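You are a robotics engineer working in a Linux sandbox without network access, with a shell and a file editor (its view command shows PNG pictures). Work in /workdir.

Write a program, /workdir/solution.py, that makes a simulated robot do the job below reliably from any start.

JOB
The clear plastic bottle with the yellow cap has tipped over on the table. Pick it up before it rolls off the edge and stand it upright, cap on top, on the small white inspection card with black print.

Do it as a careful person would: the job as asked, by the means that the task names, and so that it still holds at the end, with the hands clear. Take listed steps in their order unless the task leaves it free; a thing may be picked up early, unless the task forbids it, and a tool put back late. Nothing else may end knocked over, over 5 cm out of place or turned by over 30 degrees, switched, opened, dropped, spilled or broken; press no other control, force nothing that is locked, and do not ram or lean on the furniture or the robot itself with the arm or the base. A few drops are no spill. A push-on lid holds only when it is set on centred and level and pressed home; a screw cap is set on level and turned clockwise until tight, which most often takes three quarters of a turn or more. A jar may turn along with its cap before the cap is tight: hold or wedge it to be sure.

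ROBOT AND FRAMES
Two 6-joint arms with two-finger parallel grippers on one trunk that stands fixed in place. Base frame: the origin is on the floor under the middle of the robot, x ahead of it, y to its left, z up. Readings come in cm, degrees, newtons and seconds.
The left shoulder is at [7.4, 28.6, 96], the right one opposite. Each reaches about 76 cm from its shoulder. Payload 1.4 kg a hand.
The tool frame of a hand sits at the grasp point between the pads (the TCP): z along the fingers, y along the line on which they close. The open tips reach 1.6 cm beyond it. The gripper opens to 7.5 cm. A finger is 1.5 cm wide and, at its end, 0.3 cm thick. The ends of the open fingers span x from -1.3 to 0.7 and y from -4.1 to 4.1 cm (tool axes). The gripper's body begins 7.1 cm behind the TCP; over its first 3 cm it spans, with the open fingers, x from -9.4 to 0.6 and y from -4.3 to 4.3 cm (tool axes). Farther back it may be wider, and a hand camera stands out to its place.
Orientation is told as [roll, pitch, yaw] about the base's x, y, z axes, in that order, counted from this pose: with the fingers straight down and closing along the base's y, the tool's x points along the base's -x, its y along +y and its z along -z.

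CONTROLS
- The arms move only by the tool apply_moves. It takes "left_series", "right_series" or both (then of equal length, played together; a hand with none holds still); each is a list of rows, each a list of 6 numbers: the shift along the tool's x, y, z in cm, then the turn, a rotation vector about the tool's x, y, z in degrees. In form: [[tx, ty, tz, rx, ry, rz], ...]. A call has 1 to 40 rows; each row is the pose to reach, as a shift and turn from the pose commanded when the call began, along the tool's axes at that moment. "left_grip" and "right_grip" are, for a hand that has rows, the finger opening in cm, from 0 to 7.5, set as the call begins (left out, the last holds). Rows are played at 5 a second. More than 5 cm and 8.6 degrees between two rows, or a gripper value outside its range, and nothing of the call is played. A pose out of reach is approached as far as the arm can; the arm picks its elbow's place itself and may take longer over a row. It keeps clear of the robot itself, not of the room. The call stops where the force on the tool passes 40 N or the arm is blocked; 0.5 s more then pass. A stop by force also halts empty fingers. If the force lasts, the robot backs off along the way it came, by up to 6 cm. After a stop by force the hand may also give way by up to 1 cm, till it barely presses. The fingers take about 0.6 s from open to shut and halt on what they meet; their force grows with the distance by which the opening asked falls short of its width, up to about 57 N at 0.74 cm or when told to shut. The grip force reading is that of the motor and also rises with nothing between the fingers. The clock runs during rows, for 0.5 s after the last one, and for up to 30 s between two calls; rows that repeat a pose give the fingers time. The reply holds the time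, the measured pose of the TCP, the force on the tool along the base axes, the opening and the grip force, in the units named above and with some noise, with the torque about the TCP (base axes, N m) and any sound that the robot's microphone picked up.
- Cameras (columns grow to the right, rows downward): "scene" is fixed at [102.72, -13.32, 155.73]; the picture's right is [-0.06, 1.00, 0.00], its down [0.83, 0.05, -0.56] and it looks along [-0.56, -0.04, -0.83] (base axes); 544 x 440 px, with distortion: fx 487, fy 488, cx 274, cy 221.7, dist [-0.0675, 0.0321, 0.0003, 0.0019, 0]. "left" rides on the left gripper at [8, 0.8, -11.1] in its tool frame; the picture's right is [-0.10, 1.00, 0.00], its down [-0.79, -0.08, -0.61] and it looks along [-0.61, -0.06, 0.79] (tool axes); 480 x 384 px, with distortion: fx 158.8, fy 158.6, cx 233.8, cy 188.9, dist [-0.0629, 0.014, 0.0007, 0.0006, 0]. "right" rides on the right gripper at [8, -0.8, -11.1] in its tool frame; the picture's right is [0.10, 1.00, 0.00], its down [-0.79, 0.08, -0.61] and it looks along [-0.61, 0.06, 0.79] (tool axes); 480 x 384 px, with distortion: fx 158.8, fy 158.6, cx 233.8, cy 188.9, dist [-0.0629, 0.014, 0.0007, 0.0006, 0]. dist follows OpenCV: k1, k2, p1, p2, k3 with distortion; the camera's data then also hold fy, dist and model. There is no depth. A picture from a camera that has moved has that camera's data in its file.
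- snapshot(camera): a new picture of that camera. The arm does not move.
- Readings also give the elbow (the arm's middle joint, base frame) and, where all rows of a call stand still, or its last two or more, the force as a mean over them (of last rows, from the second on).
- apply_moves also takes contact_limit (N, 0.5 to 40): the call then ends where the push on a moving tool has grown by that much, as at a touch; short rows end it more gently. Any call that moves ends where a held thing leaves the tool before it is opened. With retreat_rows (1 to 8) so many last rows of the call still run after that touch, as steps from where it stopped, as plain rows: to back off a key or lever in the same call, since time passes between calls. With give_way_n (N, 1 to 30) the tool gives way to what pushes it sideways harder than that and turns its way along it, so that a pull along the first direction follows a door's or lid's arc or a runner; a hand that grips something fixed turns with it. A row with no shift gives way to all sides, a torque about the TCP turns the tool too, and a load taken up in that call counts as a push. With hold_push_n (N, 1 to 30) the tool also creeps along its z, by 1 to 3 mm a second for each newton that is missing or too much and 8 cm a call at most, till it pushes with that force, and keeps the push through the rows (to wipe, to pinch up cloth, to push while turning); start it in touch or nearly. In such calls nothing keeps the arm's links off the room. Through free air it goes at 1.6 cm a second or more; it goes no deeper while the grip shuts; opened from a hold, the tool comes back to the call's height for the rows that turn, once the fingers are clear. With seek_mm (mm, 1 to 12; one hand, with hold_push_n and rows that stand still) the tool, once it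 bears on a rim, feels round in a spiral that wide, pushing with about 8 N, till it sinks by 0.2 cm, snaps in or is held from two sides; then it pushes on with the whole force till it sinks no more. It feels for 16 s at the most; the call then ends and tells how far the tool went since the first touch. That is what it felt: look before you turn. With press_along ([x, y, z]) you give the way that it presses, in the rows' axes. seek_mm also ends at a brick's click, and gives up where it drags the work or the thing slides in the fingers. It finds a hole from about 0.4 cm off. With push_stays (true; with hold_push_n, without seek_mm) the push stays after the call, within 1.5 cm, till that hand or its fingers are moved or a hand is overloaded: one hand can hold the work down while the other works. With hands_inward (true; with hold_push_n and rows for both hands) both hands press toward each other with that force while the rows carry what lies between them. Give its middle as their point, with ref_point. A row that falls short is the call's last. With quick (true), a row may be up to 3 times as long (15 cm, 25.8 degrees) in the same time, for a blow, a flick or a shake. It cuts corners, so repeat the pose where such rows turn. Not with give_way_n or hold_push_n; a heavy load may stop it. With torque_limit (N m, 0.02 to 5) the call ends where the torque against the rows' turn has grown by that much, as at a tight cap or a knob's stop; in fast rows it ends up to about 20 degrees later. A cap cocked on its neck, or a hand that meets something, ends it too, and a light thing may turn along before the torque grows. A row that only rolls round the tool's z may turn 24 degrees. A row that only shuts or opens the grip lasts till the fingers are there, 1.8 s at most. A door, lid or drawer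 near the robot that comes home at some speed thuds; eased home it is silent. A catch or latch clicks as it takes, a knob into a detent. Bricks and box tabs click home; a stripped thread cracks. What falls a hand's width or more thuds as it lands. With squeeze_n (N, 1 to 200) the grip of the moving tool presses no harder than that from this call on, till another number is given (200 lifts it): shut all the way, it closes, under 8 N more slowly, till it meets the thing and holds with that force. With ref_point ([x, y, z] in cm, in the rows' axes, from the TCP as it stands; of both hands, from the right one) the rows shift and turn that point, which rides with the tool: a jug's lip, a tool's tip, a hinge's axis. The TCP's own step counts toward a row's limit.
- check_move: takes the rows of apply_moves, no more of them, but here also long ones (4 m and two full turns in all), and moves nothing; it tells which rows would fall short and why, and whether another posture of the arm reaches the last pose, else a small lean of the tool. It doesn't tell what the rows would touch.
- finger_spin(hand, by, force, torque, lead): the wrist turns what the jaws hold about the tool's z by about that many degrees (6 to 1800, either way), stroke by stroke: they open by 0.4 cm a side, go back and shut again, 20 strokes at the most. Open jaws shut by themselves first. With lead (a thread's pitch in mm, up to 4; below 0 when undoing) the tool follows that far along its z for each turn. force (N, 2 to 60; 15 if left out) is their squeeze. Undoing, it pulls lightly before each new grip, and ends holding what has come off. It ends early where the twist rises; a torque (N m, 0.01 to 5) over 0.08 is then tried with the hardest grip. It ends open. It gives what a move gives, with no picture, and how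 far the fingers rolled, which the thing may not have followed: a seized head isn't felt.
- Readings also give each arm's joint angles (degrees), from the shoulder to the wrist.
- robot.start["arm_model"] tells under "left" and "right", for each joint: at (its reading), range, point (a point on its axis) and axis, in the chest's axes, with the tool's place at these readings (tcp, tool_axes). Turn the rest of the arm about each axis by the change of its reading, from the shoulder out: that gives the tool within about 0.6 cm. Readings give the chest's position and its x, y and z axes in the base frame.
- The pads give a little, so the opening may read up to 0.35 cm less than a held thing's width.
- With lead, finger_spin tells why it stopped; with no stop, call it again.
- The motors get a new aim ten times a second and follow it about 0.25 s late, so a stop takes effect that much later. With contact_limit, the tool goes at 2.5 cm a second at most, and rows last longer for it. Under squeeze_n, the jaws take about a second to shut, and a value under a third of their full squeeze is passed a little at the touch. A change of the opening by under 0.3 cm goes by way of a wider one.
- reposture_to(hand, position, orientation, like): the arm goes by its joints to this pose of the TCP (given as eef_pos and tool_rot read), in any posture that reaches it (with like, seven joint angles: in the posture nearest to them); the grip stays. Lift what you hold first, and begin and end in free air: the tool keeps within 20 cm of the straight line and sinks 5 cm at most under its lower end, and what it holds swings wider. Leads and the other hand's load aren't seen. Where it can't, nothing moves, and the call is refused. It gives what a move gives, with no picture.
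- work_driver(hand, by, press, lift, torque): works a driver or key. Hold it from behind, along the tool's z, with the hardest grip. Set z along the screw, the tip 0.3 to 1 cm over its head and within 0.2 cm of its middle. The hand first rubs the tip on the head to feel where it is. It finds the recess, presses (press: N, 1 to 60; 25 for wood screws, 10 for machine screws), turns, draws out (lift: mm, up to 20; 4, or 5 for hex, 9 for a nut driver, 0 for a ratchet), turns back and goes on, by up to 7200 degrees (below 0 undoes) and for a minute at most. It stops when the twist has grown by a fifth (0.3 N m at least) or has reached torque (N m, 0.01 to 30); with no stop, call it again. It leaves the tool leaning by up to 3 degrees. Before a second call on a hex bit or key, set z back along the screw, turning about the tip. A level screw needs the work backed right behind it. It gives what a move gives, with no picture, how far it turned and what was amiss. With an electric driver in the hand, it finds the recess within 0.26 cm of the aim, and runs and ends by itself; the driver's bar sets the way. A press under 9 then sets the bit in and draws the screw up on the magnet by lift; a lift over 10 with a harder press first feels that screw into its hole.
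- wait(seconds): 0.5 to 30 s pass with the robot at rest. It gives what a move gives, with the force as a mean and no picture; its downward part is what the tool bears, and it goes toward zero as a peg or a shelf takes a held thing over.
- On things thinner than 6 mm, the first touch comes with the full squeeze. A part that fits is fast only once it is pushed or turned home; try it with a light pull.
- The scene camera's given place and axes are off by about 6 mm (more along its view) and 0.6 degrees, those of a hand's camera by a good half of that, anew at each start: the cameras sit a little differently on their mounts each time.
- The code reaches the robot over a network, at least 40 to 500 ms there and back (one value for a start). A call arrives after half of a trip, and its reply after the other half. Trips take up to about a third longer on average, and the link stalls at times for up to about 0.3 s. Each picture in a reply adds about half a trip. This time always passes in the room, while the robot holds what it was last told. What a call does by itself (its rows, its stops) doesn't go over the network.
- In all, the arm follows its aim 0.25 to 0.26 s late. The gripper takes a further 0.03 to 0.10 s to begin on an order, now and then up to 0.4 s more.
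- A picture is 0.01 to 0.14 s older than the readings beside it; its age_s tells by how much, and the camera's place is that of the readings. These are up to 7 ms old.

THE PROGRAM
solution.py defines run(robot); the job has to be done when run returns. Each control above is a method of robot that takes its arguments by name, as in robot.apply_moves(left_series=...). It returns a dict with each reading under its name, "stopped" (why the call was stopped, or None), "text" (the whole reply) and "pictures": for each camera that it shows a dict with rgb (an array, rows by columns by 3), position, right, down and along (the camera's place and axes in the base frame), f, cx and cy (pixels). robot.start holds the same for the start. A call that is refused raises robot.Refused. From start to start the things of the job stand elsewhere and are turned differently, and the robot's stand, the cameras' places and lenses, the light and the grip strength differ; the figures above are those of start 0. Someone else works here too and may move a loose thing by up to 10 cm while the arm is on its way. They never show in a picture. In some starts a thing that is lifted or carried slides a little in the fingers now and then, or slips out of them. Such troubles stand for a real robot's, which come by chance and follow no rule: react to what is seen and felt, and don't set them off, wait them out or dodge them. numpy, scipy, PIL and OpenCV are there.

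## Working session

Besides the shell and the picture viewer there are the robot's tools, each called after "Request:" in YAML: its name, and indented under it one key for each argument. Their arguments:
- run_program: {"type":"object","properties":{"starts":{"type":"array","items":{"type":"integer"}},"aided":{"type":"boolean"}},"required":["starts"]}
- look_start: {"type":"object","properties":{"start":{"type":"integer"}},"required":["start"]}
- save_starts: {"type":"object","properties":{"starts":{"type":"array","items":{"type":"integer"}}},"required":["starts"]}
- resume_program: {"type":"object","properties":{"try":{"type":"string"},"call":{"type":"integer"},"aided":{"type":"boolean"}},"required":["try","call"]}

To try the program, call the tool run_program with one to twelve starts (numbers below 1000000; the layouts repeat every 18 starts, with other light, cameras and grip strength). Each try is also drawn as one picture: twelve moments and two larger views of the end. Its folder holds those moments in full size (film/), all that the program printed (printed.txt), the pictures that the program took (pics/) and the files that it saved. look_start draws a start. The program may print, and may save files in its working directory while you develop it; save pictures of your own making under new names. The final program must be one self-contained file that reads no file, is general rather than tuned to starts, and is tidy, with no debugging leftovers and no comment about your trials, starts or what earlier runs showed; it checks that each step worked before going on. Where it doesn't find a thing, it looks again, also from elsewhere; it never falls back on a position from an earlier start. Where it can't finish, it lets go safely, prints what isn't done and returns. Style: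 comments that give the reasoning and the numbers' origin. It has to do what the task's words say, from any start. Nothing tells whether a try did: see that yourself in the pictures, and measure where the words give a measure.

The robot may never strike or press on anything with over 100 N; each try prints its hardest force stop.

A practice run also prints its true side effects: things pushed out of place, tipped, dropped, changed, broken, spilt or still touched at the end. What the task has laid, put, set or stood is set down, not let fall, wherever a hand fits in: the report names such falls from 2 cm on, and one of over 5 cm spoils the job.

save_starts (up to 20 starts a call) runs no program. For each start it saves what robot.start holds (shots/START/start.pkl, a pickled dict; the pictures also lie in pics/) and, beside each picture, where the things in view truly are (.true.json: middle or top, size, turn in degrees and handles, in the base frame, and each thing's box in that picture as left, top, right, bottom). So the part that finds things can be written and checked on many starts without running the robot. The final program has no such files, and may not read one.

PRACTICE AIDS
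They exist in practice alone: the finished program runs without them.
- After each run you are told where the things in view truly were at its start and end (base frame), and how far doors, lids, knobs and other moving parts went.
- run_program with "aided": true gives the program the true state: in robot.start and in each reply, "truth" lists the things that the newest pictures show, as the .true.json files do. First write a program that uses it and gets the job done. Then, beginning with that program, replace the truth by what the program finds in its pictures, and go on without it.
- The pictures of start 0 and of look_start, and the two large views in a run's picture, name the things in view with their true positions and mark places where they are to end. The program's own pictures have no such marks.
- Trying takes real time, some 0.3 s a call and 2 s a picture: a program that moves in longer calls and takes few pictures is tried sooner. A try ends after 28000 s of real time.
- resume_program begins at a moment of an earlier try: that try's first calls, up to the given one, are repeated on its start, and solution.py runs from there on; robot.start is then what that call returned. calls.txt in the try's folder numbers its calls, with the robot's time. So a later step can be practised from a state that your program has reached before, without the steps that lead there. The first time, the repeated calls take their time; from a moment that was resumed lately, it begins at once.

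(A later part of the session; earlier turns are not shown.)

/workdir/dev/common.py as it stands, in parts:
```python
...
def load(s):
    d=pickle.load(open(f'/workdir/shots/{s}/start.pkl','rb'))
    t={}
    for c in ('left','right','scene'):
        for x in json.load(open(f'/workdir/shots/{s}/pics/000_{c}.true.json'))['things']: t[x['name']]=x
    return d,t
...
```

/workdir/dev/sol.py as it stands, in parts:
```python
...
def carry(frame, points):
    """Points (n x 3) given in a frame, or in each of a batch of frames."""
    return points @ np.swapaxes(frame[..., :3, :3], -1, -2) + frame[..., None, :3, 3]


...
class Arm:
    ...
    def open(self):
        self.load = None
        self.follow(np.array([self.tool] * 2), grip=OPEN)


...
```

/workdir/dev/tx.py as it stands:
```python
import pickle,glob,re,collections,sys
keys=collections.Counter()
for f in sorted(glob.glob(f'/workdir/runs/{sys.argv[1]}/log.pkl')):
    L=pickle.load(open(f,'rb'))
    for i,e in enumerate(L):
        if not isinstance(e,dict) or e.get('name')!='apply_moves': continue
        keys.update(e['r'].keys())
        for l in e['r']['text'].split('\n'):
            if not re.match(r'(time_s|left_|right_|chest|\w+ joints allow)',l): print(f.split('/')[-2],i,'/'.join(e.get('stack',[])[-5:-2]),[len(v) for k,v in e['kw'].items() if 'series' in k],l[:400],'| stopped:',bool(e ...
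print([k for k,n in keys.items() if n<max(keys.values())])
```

```bash
cd /workdir/dev && python dr.py '022*' && python st.py '022*' && python tx.py '022*' | cut -c1-260; python tl.py 022_start120
```

```text
022_start120    8 l natural [73.2 -1.2 83.5] yaw   -0 rise   2 slant  32 padtilt   -9 v_n  -0.3 roll  -2.5 along  -1.1
022_start123    7 l natural [73.4  2.8 83.5] yaw    1 rise   1 slant  34 padtilt   -9 v_n  -0.3 roll   0.2 along  -1.2
022_start120 tilt [0, 2, 3] z [0.0, 1.5, 0.1] swivel [-1.  -1.3] share [np.float64(0.81), np.float64(0.75), np.float64(1.0), np.float64(1.0)] card n [-0.5 -1.1] off [ 0.1 -0.1]
022_start121 tilt [0, 2, 3] z [0.0, 2.3, 0.1] swivel [0.3 0.1] share [np.float64(0.92), np.float64(0.94), np.float64(1.0), np.float64(1.0)] card n [-1.   1.7] off [0.3 0. ]
022_start122 tilt [0, 4, 6] z [0.0, 1.9, 0.2] swivel [1.4 1. ] share [np.float64(0.79), np.float64(0.85), np.float64(1.0), np.float64(1.0)] card n [1.6 1.2] off [0.6 0.1]
022_start123 tilt [0, 3, 4] z [0.0, 1.8, 0.1] swivel [-0.2 -0.3] share [np.float64(0.84), np.float64(0.84), np.float64(1.0), np.float64(1.0)] card n [ 2.6 -1.4] off [0.1 0.1]
022_start124 tilt [0, 4, 2] z [0.0, 1.8, 0.1] swivel [-3.5 -4. ] share [np.float64(0.9), np.float64(0.9), np.float64(1.0), np.float64(1.0)] card n [ 1.1 -1.1] off [0.1 0.4]
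022_start125 tilt [0, 2, 3] z [0.0, 2.1, 0.1] swivel [0.8 0.4] share [np.float64(0.88), np.float64(0.88), np.float64(1.0), np.float64(1.0)] card n [ 1.1 -1.1] off [0.1 0.2]
022_start126 tilt [0, 1, 3] z [0.0, 1.8, 0.1] swivel [0.7 0.5] share [np.float64(0.92), np.float64(0.94), np.float64(1.0), np.float64(1.0)] card n [-1.8  0.2] off [0.2 0.1]
022_start127 tilt [0, 2, 3] z [0.0, 2.6, 0.1] swivel [ 0.2 -0.1] share [np.float64(0.92), np.float64(0.92), np.float64(1.0), np.float64(1.0)] card n [-0.2 -3.2] off [0.4 0.5]
022_start128 tilt [0, 1, 1] z [0.0, 2.0, 0.1] swivel [0.1 0.2] share [np.float64(0.87), np.float64(0.87), np.float64(1.0), np.float64(1.0)] card n [-2.4  3.5] off [-0.4 -0.2]
022_start129 tilt [0, 4, 2] z [0.0, 1.8, 0.1] swivel [-1.7 -1.9] share [np.float64(0.84), np.float64(0.84), np.float64(1.0), np.float64(1.0)] card n [-2.3 -0.9] off [0.3 0. ]
022_start130 tilt [0, 2, 3] z [0.0, 2.2, 0.1] swivel [0.4 0. ] share [np.float64(0.85), np.float64(0.85), np.float64(1.0), np.float64(0.96)] card n [-0.1 -0.6] off [0.3 0.1]
022_start131 tilt [0, 2, 4] z [0.0, 2.6, 0.1] swivel [1.4 1.5] share [np.float64(0.86), np.float64(0.8), np.float64(1.0), np.float64(1.0)] card n [3.  5.2] off [ 0.4 -0.1]
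022_start120 8 attempt/step/pick [5] stopped in row 5 (left hand): the held thing left the tool; the commanded pose is now the measured one | stopped: True
022_start123 7 attempt/step/pick [5] stopped in row 5 (left hand): the held thing left the tool; the commanded pose is now the measured one | stopped: True
["right joints allow a turn about the tool's z of", "left joints allow a turn about the tool's z of", 'left_mean force', 'right_mean force', 'stopped in row 5 (left hand)']
0  start []  
1 step/pick/send_free/park/travel/fly r 4.0 8 [ 34.  -30.1 100.2] gap 7.51 ([72.7, -0.9, 78.9], -89.0, 90) [-31.6  29.4  30.7]   
2 step/pick/send_free/travel/fly l 8.8 21 [58.1 -1.4 90. ] gap 7.5 ([72.7, -0.9, 78.9], -89.0, 90) [ 2.2  1.  18.2]   
3 step/pick/look snapshot ['left']  
4 step/pick/move/fly l 11.1 6 [62.8 -0.5 83.1] gap 7.5 ([72.7, -0.9, 78.9], -89.0, 90) [-1.5 -0.  10.6]   
5 step/pick/look snapshot ['left']  
6 step/pick/move/fly l 13.6 7 [67.8 -1.1 78.9] gap 7.5 ([72.7, -0.9, 78.9], -89.0, 90) [-2.7  0.1  4.2]   
7 step/pick/shut l 15.5 4 [67.8 -1.1 78.9] gap 5.71 ([72.7, -0.9, 78.8], -90.0, 90) [-2.5  0.2  4.2]   
8 step/pick l 18.1 5 [68.3 -1.4 83.4] gap 0.0 ([72.1, -3.7, 78.9], -93.0, 90) [ 2.2 -1.5  5.7]  stopped in row 5 (left hand): the held thing left the tool; the comman 
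9 clear_away/open l 19.6 2 [68.3 -1.5 83.5] gap 7.46 ([72.1, -3.7, 78.9], -93.0, 90) [ 2.4 -1.4  5.7]   
10 clear_away l 21.4 6 [62.3 -0.8 87. ] gap 7.46 ([72.1, -3.7, 78.9], -93.0, 90) [ 2.5 -1.5 12.7]   
11 clear_away/park/travel/fly l 25.5 17 [ 34.   29.9 100.1] gap 7.46 ([72.1, -3.7, 78.9], -93.0, 90) [-30.9 -33.8  30.6]   
12 step/survey/overviews/look snapshot ['scene']  
13 step/pick/send_free/travel/fly l 31.2 17 [58.3 -3.  89.4] gap 7.46 ([72.1, -3.7, 78.9], -93.0, 90) [ 3.   1.1 17.1]   
14 step/pick/look snapshot ['left']  
15 step/pick/move/fly l 33.5 6 [62.3 -2.8 82.9] gap 7.46 ([72.1, -3.7, 78.9], -93.0, 90) [-1.  -0.  10.6]   
16 step/pick/look snapshot ['left']  
17 step/pick/move/fly l 36.0 7 [67.  -3.5 78.8] gap 7.46 ([72.1, -3.7, 78.9], -93.0, 90) [-2.4  0.   4.5]   
18 step/pick/shut l 37.6 4 [67.  -3.6 78.9] gap 5.69 ([72.1, -3.6, 78.8], -95.0, 90) [-2.3  0.2  4.5]   
19 step/pick l 39.3 5 [66.9 -3.4 81.4] gap 5.69 ([71.9, -3.5, 81.0], -97.0, 91) [-2.   0.2  4.5]   
20 step/hand_over l 41.4 6 [67.4 -2.4 82.9] gap 5.69 ([72.3, -3.0, 82.7], -99.0, 90) [-2.1  0.1  4.5]   
21 step/hand_over l 43.2 6 [68.5 -0.  84. ] gap 5.69 ([72.9, -1.7, 84.3], -90.0, 86) [-2.1  0.1  4.2]   
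22 step/hand_over l 44.9 5 [69.3  2.5 84.6] gap 5.69 ([73.0, -0.3, 85.3], -80.0, 83) [-2.2 -0.1  4.1]   
23 step/hand_over l 46.6 5 [70.1  4.7 85.7] gap 5.69 ([72.7, 1.0, 86.9], -65.0, 79) [-2.5 -0.3  3.9]   
24 step/hand_over l 48.2 5 [70.   6.9 86.3] gap 5.69 ([71.5, 2.6, 87.7], -57.0, 77) [-2.6 -0.4  4. ]   
25 step/hand_over l 49.9 5 [69.1  8.3 85.8] gap 5.69 ([69.8, 3.8, 87.1], -51.0, 77) [-2.5 -0.5  4. ]   
26 step/hand_over/travel/fly r 54.5 20 [62.6 -2.2 87.1] gap 7.51 ([69.7, 3.8, 87.0], -51.0, 77) [-0.1  0.1  9.3]   
27 step/hand_over/look snapshot ['right']  
28 step/hand_over/move/fly r 56.6 4 [66.   1.6 86.5] gap 7.51 ([69.7, 3.8, 87.0], -51.0, 77) [-0.9  0.4  4.2]   
29 step/hand_over/move/fly r 57.7 2 [65.7  1.5 86.2] gap 7.51 ([69.7, 3.8, 87.0], -51.0, 77) [-1.1  0.8  4.5]   
30 step/hand_over/move/fly r 59.0 3 [65.8  1.6 86.7] gap 7.51 ([69.7, 3.9, 87.0], -51.0, 77) [-1.   0.2  4.4]   
31 step/hand_over/look snapshot ['right']  
32 step/hand_over/move/fly r 61.2 6 [70.   5.2 86.8] gap 7.51 ([69.8, 4.0, 87.0], -51.0, 77) [-0.8  0.1 -0.9]   
33 step/hand_over/move/fly r 62.3 2 [69.9  5.2 86.8] gap 7.51 ([69.8, 4.0, 87.0], -51.0, 77) [-0.9 -0.  -0.9]   
34 step/hand_over/move/fly r 63.3 2 [69.9  5.2 86.8] gap 7.51 ([69.8, 4.0, 87.0], -51.0, 77) [-0.8 -0.  -0.9]   
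35 step/hand_over/shut r 65.0 4 [69.9  5.3 87.1] gap 5.62 ([69.8, 4.0, 86.8], -51.0, 77) [-0.8 -0.5 -0.9]   
36 step/hand_over/open l 66.0 2 [69.1  8.4 85.5] gap 7.5 ([69.8, 4.0, 86.2], -57.0, 77) [-1.9 -0.6  4.1]   
37 step/hand_over/clear_away l 67.7 5 [66.9 14.9 87.3] gap 7.5 ([69.7, 4.0, 86.1], -57.0, 77) [-1.8 -1.  11.1]   
38 step/hand_over/clear_away/park/travel/fly l 72.0 18 [ 33.8  30.  100.2] gap 7.5 ([69.7, 4.0, 86.0], -57.0, 77) [-30.7 -25.9  23.5]   
39 step/stand r 73.9 6 [70.9  2.9 85.4] gap 5.61 ([70.6, 1.9, 85.2], -70.0, 65) [-0.4 -0.5 -0.8]   
40 step/stand r 75.7 6 [70.9 -0.1 85.9] gap 5.61 ([70.5, -0.9, 86.0], -73.0, 47) [-0.3 -0.4 -0.8]   
41 step/stand r 77.6 6 [70.4 -3.1 87.1] gap 5.61 ([70.0, -3.9, 87.5], -75.0, 30) [-0.4 -0.4 -0.9]   
42 step/stand r 79.4 6 [69.8 -6.1 87.3] gap 5.55 ([69.1, -6.8, 88.0], -71.0, 13) [-0.3 -0.3 -1.1]   
43 step/stand r 81.3 6 [69.  -8.5 87.3] gap 5.55 ([68.2, -8.9, 88.0], -71.0, 3) [-0.3 -0.2 -1.1]   
44 step/stand/aim_at_card/look snapshot ['right']  
45 step/stand/move/fly r 83.7 5 [ 70.6 -11.1  86.1] gap 5.55 ([69.7, -11.2, 86.9], -71.0, 2) [-0.4  0.1 -1.1]   
46 step/stand/move/fly r 85.3 5 [ 72.8 -14.1  85.6] gap 5.55 ([71.9, -14.2, 86.4], -71.0, 2) [-0.4  0.2 -1.2]   
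47 step/stand/move/fly r 86.4 2 [ 73.  -13.9  85.7] gap 5.55 ([72.1, -14.2, 86.5], -71.0, 2) [-0.4 -0.1 -1.2]   
48 step/stand/move/fly r 87.5 2 [ 73.  -13.8  85.9] gap 5.55 ([72.1, -14.2, 86.5], -71.0, 2) [-0.2 -0.1 -1.1]   
49 step/stand/aim_at_card/look snapshot ['right']  
50 step/stand/touch_down r 90.0 5 [ 73.2 -13.8  84.3] gap 5.55 ([72.4, -14.1, 85.1], -71.0, 2) [-0.4 -0.1 -1.1]   
51 step/stand/touch_down r 91.0 2 [ 73.5 -13.8  84.3] gap 5.55 ([72.6, -14.1, 85.1], -71.0, 3) [-0.4 -0.1 -1.1]   
52 step/stand/touch_down r 91.9 1 [ 73.5 -13.9  84.4] gap 5.55 ([72.6, -14.1, 85.1], -71.0, 3) [-0.4 -0.  -1.1]   
53 step/stand/let_go/open r 93.0 2 [ 73.4 -14.   84.3] gap 7.46 ([73.0, -14.2, 85.0], -71.0, 0) [-0.5 -0.1 -0.7]   
54 step/stand/let_go/look snapshot ['right']  
55 step/stand/let_go r 96.5 12 [ 62.5 -17.1  88.3] gap 7.46 ([73.0, -14.2, 85.0], -71.0, 0) [-1.   0.4 11.3]   
56 step/stand/look snapshot ['right']  
57 step/stand/clear_away r 98.7 5 [ 56.1 -18.9  90.7] gap 7.46 ([73.0, -14.2, 85.0], -71.0, 0) [-1.3  0.6 18.4]   
58 step/stand/clear_away/park/travel/fly r 101.5 11 [ 33.8 -30.  100.1] gap 7.46 ([73.0, -14.2, 85.0], -71.0, 0) [-34.   16.3  24.4]   
59 step/stand/still_stands/look snapshot ['scene']  
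```

View /workdir/runs/022_start120/film.png

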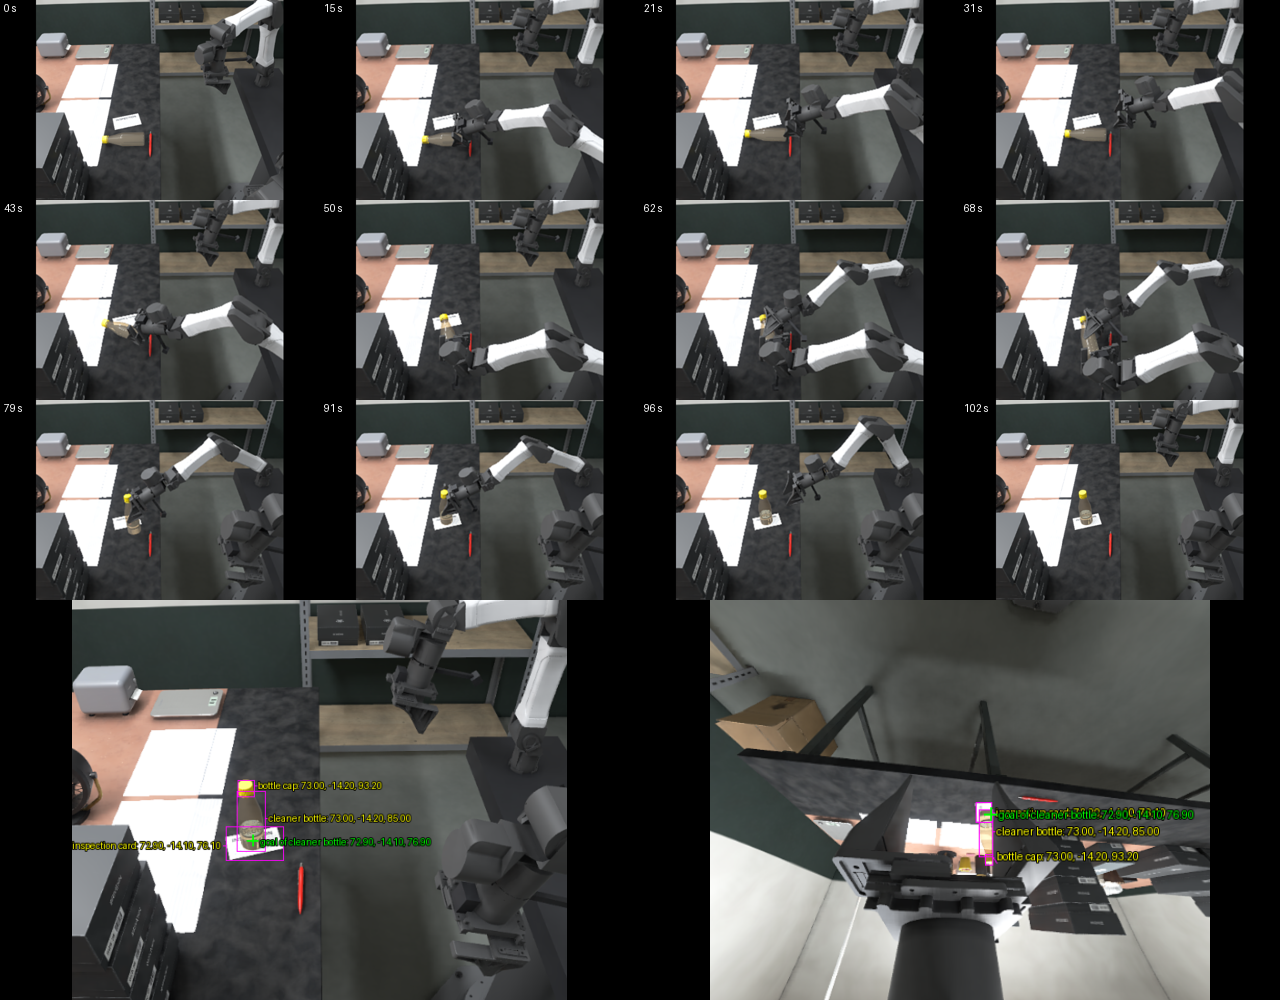

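```bash
cd /workdir/dev && cat > ho.py <<'E'
import pickle,glob,sys,numpy as np, sol as S
np.set_printoptions(precision=1,suppress=True,linewidth=220)
for f in sorted(sum((glob.glob(f'/workdir/runs/{p}/log.pkl') for p in sys.argv[1:]),[])):
    L=pickle.load(open(f,'rb'))
    for i,e in enumerate(L):
        if e['name']=='apply_moves' and 'hand_over' in e['stack'] and 'shut' in e['stack']:
            h='left' if 'left_series' in e['kw'] else 'right'; g='left' if h=='right' else 'right'
            j=i
            while 'travel' not in L[j]['stack']: j-=1
            seq=''.join('m' if x['name']=='apply_moves' else '|' for x in L[j+1:i])
            t0=L[j]['truth'].get('cleaner bottle'); t1=L[i-1]['truth'].get('cleaner bottle'); t2=e['truth'].get('cleaner bottle'); t3=L[i+2]['truth'].get('cleaner bottle')
            if not(t0 and t1 and t2 and t3): print(f.split('/')[-2],seq); continue
            T=e['tool'][h]; z=T[:3,2]; G=e['tool'][g]
            print(f.split('/')[-2].ljust(13),seq.ljust(9),'gyaw %4.0f'%np.degrees(np.arctan2(G[1,2],G[0,2])),np.array(t0['centre']),'tilt',t0.get('tilt'),'push',np.subtract(t1['centre'],t0['centre']),'shut',np.subtract(t2['centre'],t1['centre']),'rel',np.subtract(t3['centre'],t2['centre']),'in tool',S.carry(np.linalg.inv(L[i-1]['tool'][h]),np.array([t1['centre']]))[0],'gap',e['gap'][h],np.array(e['r'][h+'_joint angles']).round(),np.array(L[i-1]['r'][h+'_contact_force']))
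E
python ho.py '020*' '022*'
```

```text
020_start108  |m|m      gyaw  -57 [69.4 -5.5 86.8] tilt 73 push [0.2 0.2 0.1] shut [ 0.   0.1 -0.1] rel [ 0.   0.  -0.3] in tool [-1.7 -0.6 -0.5] gap 5.6 [ 11.  75.   0.  60. -42.  50.  70.] [-10.8  -2.4   3.8]
020_start109  |m|m      gyaw  -55 [65.7 -2.  88.9] tilt 66 push [0. 0. 0.] shut [ 0.2  0.  -0.1] rel [-0.1  0.  -0.3] in tool [-1.2 -1.  -0.6] gap 5.62 [ 15.  66.   0.  74. -46.  54.  65.] [-7.  -2.5  2. ]
020_start110  |m|m      gyaw  -65 [70.1 -2.3 88.2] tilt 81 push [0. 0. 0.] shut [-0.1  0.1 -0.2] rel [ 0.   0.  -0.3] in tool [-1.4 -0.2 -1.1] gap 5.65 [ 14.  76.   0.  50. -26.  55.  76.] [-11.8  -4.2   3.2]
020_start111  |m|m      gyaw  -54 [67.9 -1.  84.3] tilt 72 push [0. 0. 0.] shut [0. 0. 0.] rel [0.  0.1 0. ] in tool [-1.6 -1.3 -0. ] gap 5.61 [ 15.  76.   0.  62. -44.  52.  68.] [-11.4  -3.9   4.7]
020_start112  |m|m      gyaw  -58 [ 66.7 -13.9  90.6] tilt 67 push [0.2 0.2 0. ] shut [ 0.   0.  -0.1] rel [ 0.   0.  -0.2] in tool [-0.7  0.  -1.4] gap 5.58 [  3.  64.   0.  74. -45.  42.  64.] [-10.5  -1.6   5.3]
020_start113  |m|m      gyaw  -55 [67.9 -5.6 85. ] tilt 82 push [0. 0. 0.] shut [-0.2  0.  -0.4] rel [0. 0. 0.] in tool [-0.5  1.8 -1.5] gap 5.69 [  9.  87.   0.  39. -21.  39.  71.] [ 0.1 -0.6  0.8]
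020_start114  |m|m      gyaw  -64 [66.3 -2.5 87.9] tilt 77 push [0.2 0.2 0. ] shut [ 0.1  0.1 -0.1] rel [-0.1  0.  -0.3] in tool [-0.9 -0.6 -1.4] gap 5.66 [ 15.  69.   0.  65. -32.  54.  75.] [-10.7  -3.5   3.2]
020_start116  |m|m      gyaw  -58 [68.2 -9.9 86.9] tilt 70 push [0.  0.  0.1] shut [ 0.   0.  -0.1] rel [ 0.   0.  -0.8] in tool [-1.3 -1.7 -0.4] gap 5.67 [  6.  69.   0.  71. -45.  44.  66.] [-5.6 -1.3  2. ]
020_start117  |m|m      gyaw  -57 [71.1 -5.7 87.4] tilt 71 push [0. 0. 0.] shut [0. 0. 0.] rel [-0.1  0.  -0.7] in tool [-1.2 -0.5 -1.4] gap 5.53 [ 10.  84.   0.  41. -32.  48.  70.] [-11.4  -2.4   3.4]
020_start118  |m|mm     gyaw  -57 [69.6 -1.8 86.8] tilt 70 push [0. 0. 0.] shut [0. 0. 0.] rel [-0.1  0.  -0.2] in tool [-0.8  1.2 -1.7] gap 5.7 [ 14.  88.   0.  36. -30.  50.  67.] [-4.3 -1.5  0.2]
020_start119  |m|m      gyaw  -54 [68.2 -1.3 84.3] tilt 72 push [ 0.  -0.1  0. ] shut [0. 0. 0.] rel [-0.1  0.  -0.4] in tool [-1.2 -1.  -0.9] gap 5.52 [ 15.  80.   0.  56. -42.  52.  69.] [-12.6  -4.7   3.3]
022_start120  |mmm|mmm  gyaw  -69 [69.7  3.8 87. ] tilt 77 push [0.1 0.2 0. ] shut [ 0.   0.  -0.2] rel [-0.1  0.  -0.7] in tool [-0.8 -0.  -0.9] gap 5.62 [ 21.  83.   0.  47. -39.  69.  77.] [-2.2  0.   1.6]
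022_start121  |m|m      gyaw  -68 [70.   4.  84.7] tilt 78 push [0.  0.1 0. ] shut [ 0.   0.  -0.1] rel [ 0.   0.  -0.5] in tool [-1.1 -0.4 -1.3] gap 5.52 [ 21.  89.   0.  39. -37.  69.  75.] [ 5.4  0.9 -2.6]
022_start122  |m|m      gyaw  -61 [67.3 -6.2 84.2] tilt 71 push [0.  0.  0.1] shut [ 0.   0.  -0.1] rel [-0.2  0.  -0.7] in tool [-0.9  0.6 -1.2] gap 5.51 [10. 76.  0. 46. -1. 46. 55.] [ 1.2 -1.1  0.5]
022_start123  |m|mm     gyaw  -69 [70.1  3.8 86.7] tilt 73 push [0. 0. 0.] shut [-0.1  0.  -0.1] rel [ 0.  -0.1 -0.6] in tool [-0.7  1.2 -1.4] gap 5.57 [ 20.  88.   0.  37. -31.  67.  75.] [2.7 0.6 0.2]
022_start124  |m|m      gyaw  -54 [ 64.5 -10.5  84.2] tilt 72 push [-0.1 -0.1 -0.1] shut [0.1 0.1 0. ] rel [0. 0. 0.] in tool [-1.  -0.3 -0.2] gap 5.66 [ 4. 68.  0. 61. -2. 36. 49.] [-5.3 -0.7  1.6]
022_start125  |m|m      gyaw  -62 [66.1 -2.8 85.9] tilt 67 push [ 0.2  0.2 -0.2] shut [-0.1  0.  -0.1] rel [-0.2 -0.1 -1.3] in tool [-0.9  0.3 -1.5] gap 5.56 [14. 71.  0. 54. -8. 52. 59.] [-15.9  -5.4   2.8]
022_start126  |m|m      gyaw  -70 [69.1  3.4 85.1] tilt 84 push [-0.1  0.  -0.2] shut [0.  0.1 0.1] rel [-0.3 -0.1 -1.6] in tool [-1.7 -1.1 -0.2] gap 5.53 [ 21.  75.   0.  57. -30.  70.  85.] [-10.7  -5.3   4. ]
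022_start127  |m|m      gyaw  -62 [65.8 -1.  86.7] tilt 66 push [-0.1  0.  -0.1] shut [0. 0. 0.] rel [-0.1  0.  -0.2] in tool [-1.2 -0.8 -0.6] gap 5.64 [ 17.  64.   0.  65. -14.  58.  61.] [-12.1  -2.6   3.1]
022_start128  |m|m      gyaw  -68 [69.   3.4 84.7] tilt 87 push [ 0.7  1.1 -0.3] shut [0.1 0.1 0. ] rel [-0.1 -0.1 -0.6] in tool [-1.3 -0.6 -1.1] gap 5.51 [ 22.  86.   0.  38. -21.  68.  85.] [-12.1  -5.    3.5]
022_start129  |m|m      gyaw  -54 [66.8 -2.  82.7] tilt 74 push [0.  0.  0.1] shut [0.1 0.  0. ] rel [-0.1 -0.1 -0.2] in tool [-1.4 -1.2 -0.2] gap 5.6 [ 13.  76.   0.  55. -22.  45.  63.] [-9.7 -2.8  3.2]
022_start130  |m|m      gyaw  -48 [ 66.6 -15.1  86.2] tilt 75 push [ 0.3  0.3 -0.1] shut [ 0.1  0.  -0.1] rel [-0.2  0.2 -0.1] in tool [-0.6  0.1 -1.5] gap 5.54 [  1.  72.   0.  57. -13.  36.  60.] [-13.4  -1.3   3.8]
022_start131  |m|m      gyaw  -64 [68.  -5.1 85.1] tilt 82 push [ 0.5  0.5 -0.2] shut [-0.2  0.  -0.5] rel [-0.3  0.  -0.6] in tool [-0.3  1.6 -2.7] gap 5.54 [12. 82.  0. 38. -2. 54. 72.] [10.6  1.  -1.4]
```

```bash
cd /workdir/dev && python tl.py 022_start128 8 30; python ft.py 022_start128 8 30; python tl.py 022_start131 8 28; python ft.py 022_start131 8 28; cat fv.py; ls ../runs/022_start128/film
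```

```text
8 step/pick l 17.2 5 [67.4 -1.5 81.5] gap 5.55 ([72.4, -1.3, 80.7], -90.0, 92) [-1.5  0.2  4.9]   
9 step/hand_over l 19.5 6 [67.1 -1.1 83.5] gap 5.55 ([72.1, -1.2, 82.7], -93.0, 92) [-1.5  0.1  4.8]   
10 step/hand_over l 21.6 6 [67.2  0.1 83.8] gap 5.55 ([72.1, -0.8, 83.1], -101.0, 91) [-1.5  0.1  4.8]   
11 step/hand_over l 23.7 6 [67.2  2.  84.6] gap 5.55 ([71.8, -0.1, 84.0], -115.0, 89) [-1.5  0.1  4.9]   
12 step/hand_over l 25.9 6 [67.1  4.2 85.2] gap 5.55 ([71.0, 0.8, 85.0], -131.0, 86) [-1.6  0.1  5. ]   
13 step/hand_over l 28.0 6 [67.3  6.5 85.9] gap 5.55 ([70.1, 2.0, 85.7], -148.0, 87) [-1.5  0.   5.1]   
14 step/hand_over l 30.0 5 [67.4  7.8 85.9] gap 5.55 ([69.4, 2.8, 85.8], -158.0, 87) [-1.6  0.1  5.1]   
15 step/hand_over l 31.9 5 [67.4  8.4 84.9] gap 5.55 ([69.0, 3.4, 84.8], -162.0, 87) [-1.6  0.1  5. ]   
16 step/hand_over/travel/fly r 36.2 17 [60.9 -1.6 88.3] gap 7.51 ([69.0, 3.4, 84.7], -162.0, 87) [-1.4 -1.6  9.9]   
17 step/hand_over/look snapshot ['right']  
18 step/hand_over/move/fly r 39.3 5 [66.4  2.6 85.6] gap 7.51 ([69.0, 3.4, 84.7], -162.0, 87) [-1.2 -0.4  2.6]   
19 step/hand_over/look snapshot ['right']  
20 step/hand_over/move/fly r 42.2 6 [69.7  6.3 84.8] gap 7.51 ([69.7, 4.5, 84.4], -161.0, 88) [-1.3 -0.6 -1.1]   
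21 step/hand_over/shut r 44.1 4 [69.9  6.3 84.7] gap 5.51 ([69.8, 4.6, 84.4], -161.0, 88) [-1.2 -0.5 -1.1]   
22 step/hand_over/open l 45.5 2 [68.1  9.1 85. ] gap 7.51 ([69.7, 4.6, 84.0], -161.0, 88) [-0.6 -0.1  4.8]   
23 step/hand_over/clear_away l 47.4 5 [65.6 15.3 86.8] gap 7.51 ([69.7, 4.5, 83.8], -161.0, 88) [-0.8 -0.1 11.9]   
24 step/hand_over/clear_away/park/travel/fly l 51.7 17 [ 34.1  30.  100.3] gap 7.51 ([69.6, 4.6, 83.7], -161.0, 88) [-29.8 -25.6  25.4]   
25 step/stand r 53.8 6 [70.4  4.  83.9] gap 5.51 ([70.1, 2.7, 83.7], -156.0, 79) [-0.7 -0.7 -1. ]   
26 step/stand r 56.0 6 [70.9  0.3 85.4] gap 5.51 ([70.5, -0.8, 85.3], -147.0, 61) [-0.4 -0.7 -0.9]   
27 step/stand r 58.1 6 [71.1 -3.7 86.7] gap 5.51 ([70.6, -4.6, 86.7], -140.0, 44) [-0.1 -0.6 -0.8]   
28 step/stand r 60.2 6 [71.1 -7.8 87.3] gap 5.51 ([70.5, -8.4, 87.4], -134.0, 27) [ 0.1 -0.4 -0.7]   
29 step/stand r 62.1 5 [ 70.2 -10.4  87.3] gap 5.51 ([69.5, -10.8, 87.4], -132.0, 17) [ 0.2 -0.3 -0.8]   
30 step/stand r 64.0 5 [ 69.  -12.1  87.1] gap 5.51 ([68.4, -12.4, 87.2], -131.0, 9) [ 0.2 -0.2 -0.7]   
17 right see_load/fit_bottle 0.75 [67.8  13.6  83.73] [ 0.32 -0.94  0.1 ] from [66.32 12.29 84.47] mount [-0.4  0.1 -0.2]
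17 right see_load/fit_bottle 0.76 [67.96 13.71 83.66] [ 0.31 -0.95  0.1 ] from [66.32 12.29 84.47] mount [-0.4  0.1 -0.2]
17 right see_load/fit_bottle 0.75 [68.04 13.76 83.63] [ 0.3  -0.95  0.1 ] from [66.32 12.29 84.47] mount [-0.4  0.1 -0.2]
17 right see_load/fit_bottle 0.74 [68.08 13.82 83.63] [ 0.29 -0.95  0.1 ] from [65.91 13.72 84.32] mount [-0.4  0.1 -0.2]
17 right see_load/fit_bottle 0.76 [68.3  13.98 83.56] [ 0.26 -0.96  0.11] from [65.51 15.16 84.17] mount [-0.4  0.1 -0.2]
19 right hand_over/fit_bottle 0.73 [67.09 13.6  83.87] [ 0.33 -0.94  0.09] from [67.8  13.6  83.73] mount [-0.4  0.1 -0.2]
8 step/hand_over l 16.0 6 [63.  -5.9 82.9] gap 5.53 ([68.0, -6.3, 82.1], -95.0, 91) [-1.8  0.1  4.8]   
9 step/hand_over l 17.9 6 [63.5 -3.8 83.1] gap 5.53 ([68.6, -5.0, 82.4], -105.0, 91) [-1.9  0.3  5. ]   
10 step/hand_over l 19.7 6 [64.6 -0.1 83.5] gap 5.53 ([69.2, -2.9, 82.9], -122.0, 89) [-1.8  0.2  5.1]   
11 step/hand_over l 21.3 5 [65.3  2.9 84.3] gap 5.53 ([69.2, -1.0, 83.9], -135.0, 87) [-2.   0.3  5.2]   
12 step/hand_over l 22.9 5 [65.4  5.5 84.9] gap 5.53 ([68.4, 0.7, 84.8], -148.0, 85) [-2.   0.3  5.2]   
13 step/hand_over l 24.5 5 [65.2  6.5 84.2] gap 5.53 ([67.8, 1.4, 84.1], -153.0, 84) [-2.   0.3  5.4]   
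14 step/hand_over/travel/fly r 28.3 16 [60.7 -4.2 88.3] gap 7.5 ([67.8, 1.4, 84.1], -153.0, 84) [-1.8 -1.6  9.7]   
15 step/hand_over/look snapshot ['right']  
16 step/hand_over l 30.7 5 [65.3  3.  85.5] gap 5.53 ([68.1, -1.7, 85.5], -152.0, 83) [-1.9  0.5  5.1]   
17 step/hand_over l 32.1 4 [65.4 -0.3 85. ] gap 5.53 ([68.1, -5.1, 85.1], -151.0, 82) [-1.9  0.4  5.2]   
18 step/hand_over/travel/fly r 33.7 5 [ 61.4 -11.6  88.3] gap 7.5 ([68.0, -5.1, 85.1], -151.0, 82) [-0.6  0.6  9.8]   
19 step/hand_over/look snapshot ['right']  
20 step/hand_over/move/fly r 36.1 6 [66.4 -6.8 84. ] gap 7.5 ([68.0, -5.1, 85.0], -151.0, 82) [-0.3  1.8  1.8]   
21 step/hand_over/look snapshot ['right']  
22 step/hand_over/move/fly r 38.2 6 [69.4 -3.  82.3] gap 7.5 ([68.5, -4.6, 84.9], -150.0, 83) [-0.3  1.6 -2.7]   
23 step/hand_over/shut r 39.9 4 [69.6 -2.8 82.5] gap 5.54 ([68.3, -4.6, 84.4], -150.0, 83) [-0.1  0.9 -2.8]   
24 step/hand_over/open l 40.9 2 [65.7 -0.  84.7] gap 7.5 ([68.1, -4.6, 83.9], -150.0, 84) [-1.   0.1  5.1]   
25 step/hand_over/clear_away l 42.5 5 [62.9  5.9 86.9] gap 7.5 ([68.0, -4.6, 83.8], -150.0, 84) [-1.  -0.2 12. ]   
26 step/hand_over/clear_away/park/travel/fly l 46.5 17 [ 34.1  30.1 100.1] gap 7.5 ([68.0, -4.6, 83.8], -150.0, 84) [-28.5 -34.6  24.6]   
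27 step/stand r 48.4 6 [69.  -3.8 83. ] gap 5.54 ([67.7, -5.2, 84.9], -149.0, 79) [-0.   0.8 -2.5]   
28 step/stand r 50.2 6 [68.7 -6.2 85.5] gap 5.54 ([67.5, -7.2, 87.7], -148.0, 65) [-0.4  1.1 -2.5]   
15 right see_load/fit_bottle 0.71 [64.03  9.12 80.95] [ 0.5  -0.85  0.15] from [63.4  10.11 83.74] mount [ 0.2  0.2 -0.4]
15 right see_load/fit_bottle 0.68 [64.2   9.22 80.83] [ 0.48 -0.86  0.16] from [63.4  10.11 83.74] mount [ 0.2  0.2 -0.4]
15 right see_load/fit_bottle 0.67 [64.23  9.24 80.81] [ 0.48 -0.86  0.17] from [63.4  10.11 83.74] mount [ 0.2  0.2 -0.4]
15 right see_load/fit_bottle 0.68 [64.27  9.34 80.78] [ 0.47 -0.87  0.17] from [62.75 11.45 83.59] mount [ 0.2  0.2 -0.4]
15 right see_load/fit_bottle 0.37 [61.87 11.44 81.29] [ 0.43 -0.89  0.13] from [62.1  12.8  83.44] mount [ 0.2  0.2 -0.4]
19 right see_load/fit_bottle 0.72 [65.62  3.93 80.44] [ 0.49 -0.85  0.18] from [64.19  2.12 81.75] mount [ 0.1  0.1 -0.4]
19 right see_load/fit_bottle 0.68 [64.47  2.7  81.42] [ 0.45 -0.87  0.21] from [64.19  2.12 81.75] mount [ 0.1  0.1 -0.4]
19 right see_load/fit_bottle 0.68 [64.49  2.71 81.41] [ 0.45 -0.87  0.21] from [64.19  2.12 81.75] mount [ 0.1  0.1 -0.4]
19 right see_load/fit_bottle 0.69 [65.9   4.17 80.23] [ 0.46 -0.87  0.2 ] from [63.56  3.45 81.44] mount [ 0.1  0.1 -0.4]
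19 right see_load/fit_bottle 0.65 [64.75  2.94 81.22] [ 0.41 -0.88  0.23] from [62.93  4.78 81.14] mount [ 0.1  0.1 -0.4]
21 right hand_over/fit_bottle 0.64 [65.41  4.11 81.09] [ 0.48 -0.86  0.18] from [65.62  3.93 80.44] mount [ 0.1  0.1 -0.4]
from ft import *
L,F=fits(sys.argv[1]); ims=[]
for i in map(int,sys.argv[2:]):
    e=L[i]; cam=e['kw'].get('camera','scene'); p=e['r']['pictures'][cam]; v=mkview(S,L[0]['r'],p,e['tool'],e['gap']); fs=[f for f in F if f['i']==i]
    if fs: v.place=fs[0]['place']
    k=1.33; im=cv2.resize(p['rgb'],None,fx=k,fy=k,interpolation=cv2.INTER_CUBIC); w=v
    for f in fs:
        P,n,_,real=S.edges_near(v if isinstance(f['t'],S.Bottle) else w,f['t'],3)
        if isinstance(f['t'],S.Bottle): w=v.behind(f['t'])
        for q,r in zip(v.project(P),real): cv2.circle(im,tuple(((q+.5)*k-.5).round().astype(int)),2,(0,255,255) if r else (255,0,255),-1)
    im=cv2.resize(im if cam=='scene' else np.ascontiguousarray(im[::-1,::-1]),(640,512)); cv2.putText(im,f'{i} {cam} '+' '.join(f"{f['share']:.2f}" for f in fs),(3,14),0,.5,(0,255,0)); ims.append(im)
tile(ims,2)
00_0s.png
01_7s.png
02_19s.png
03_26s.png
04_39s.png
05_45s.png
06_58s.png
07_64s.png
08_76s.png
09_84s.png
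10_90s.png
11_91s.png
```

```bash
cd /workdir/dev && python fv.py 022_start128 17 19 && cp ../pics/a.png /tmp/a1.png && python fv.py 022_start131 19 21 && python - <<'E'
import cv2,numpy as np
a=cv2.imread('/tmp/a1.png'); b=cv2.imread('/workdir/pics/a.png')
c=[cv2.imread('/workdir/runs/022_start128/film/'+n) for n in('04_39s.png','05_45s.png')]
print(a.shape,c[0].shape)
c=np.hstack([cv2.resize(x,(a.shape[1]//2,a.shape[0])) for x in c])
cv2.imwrite('/workdir/pics/b.png',np.vstack([a,b,c]))
E
```

```text
(512, 1280, 3) (400, 640, 3)
```

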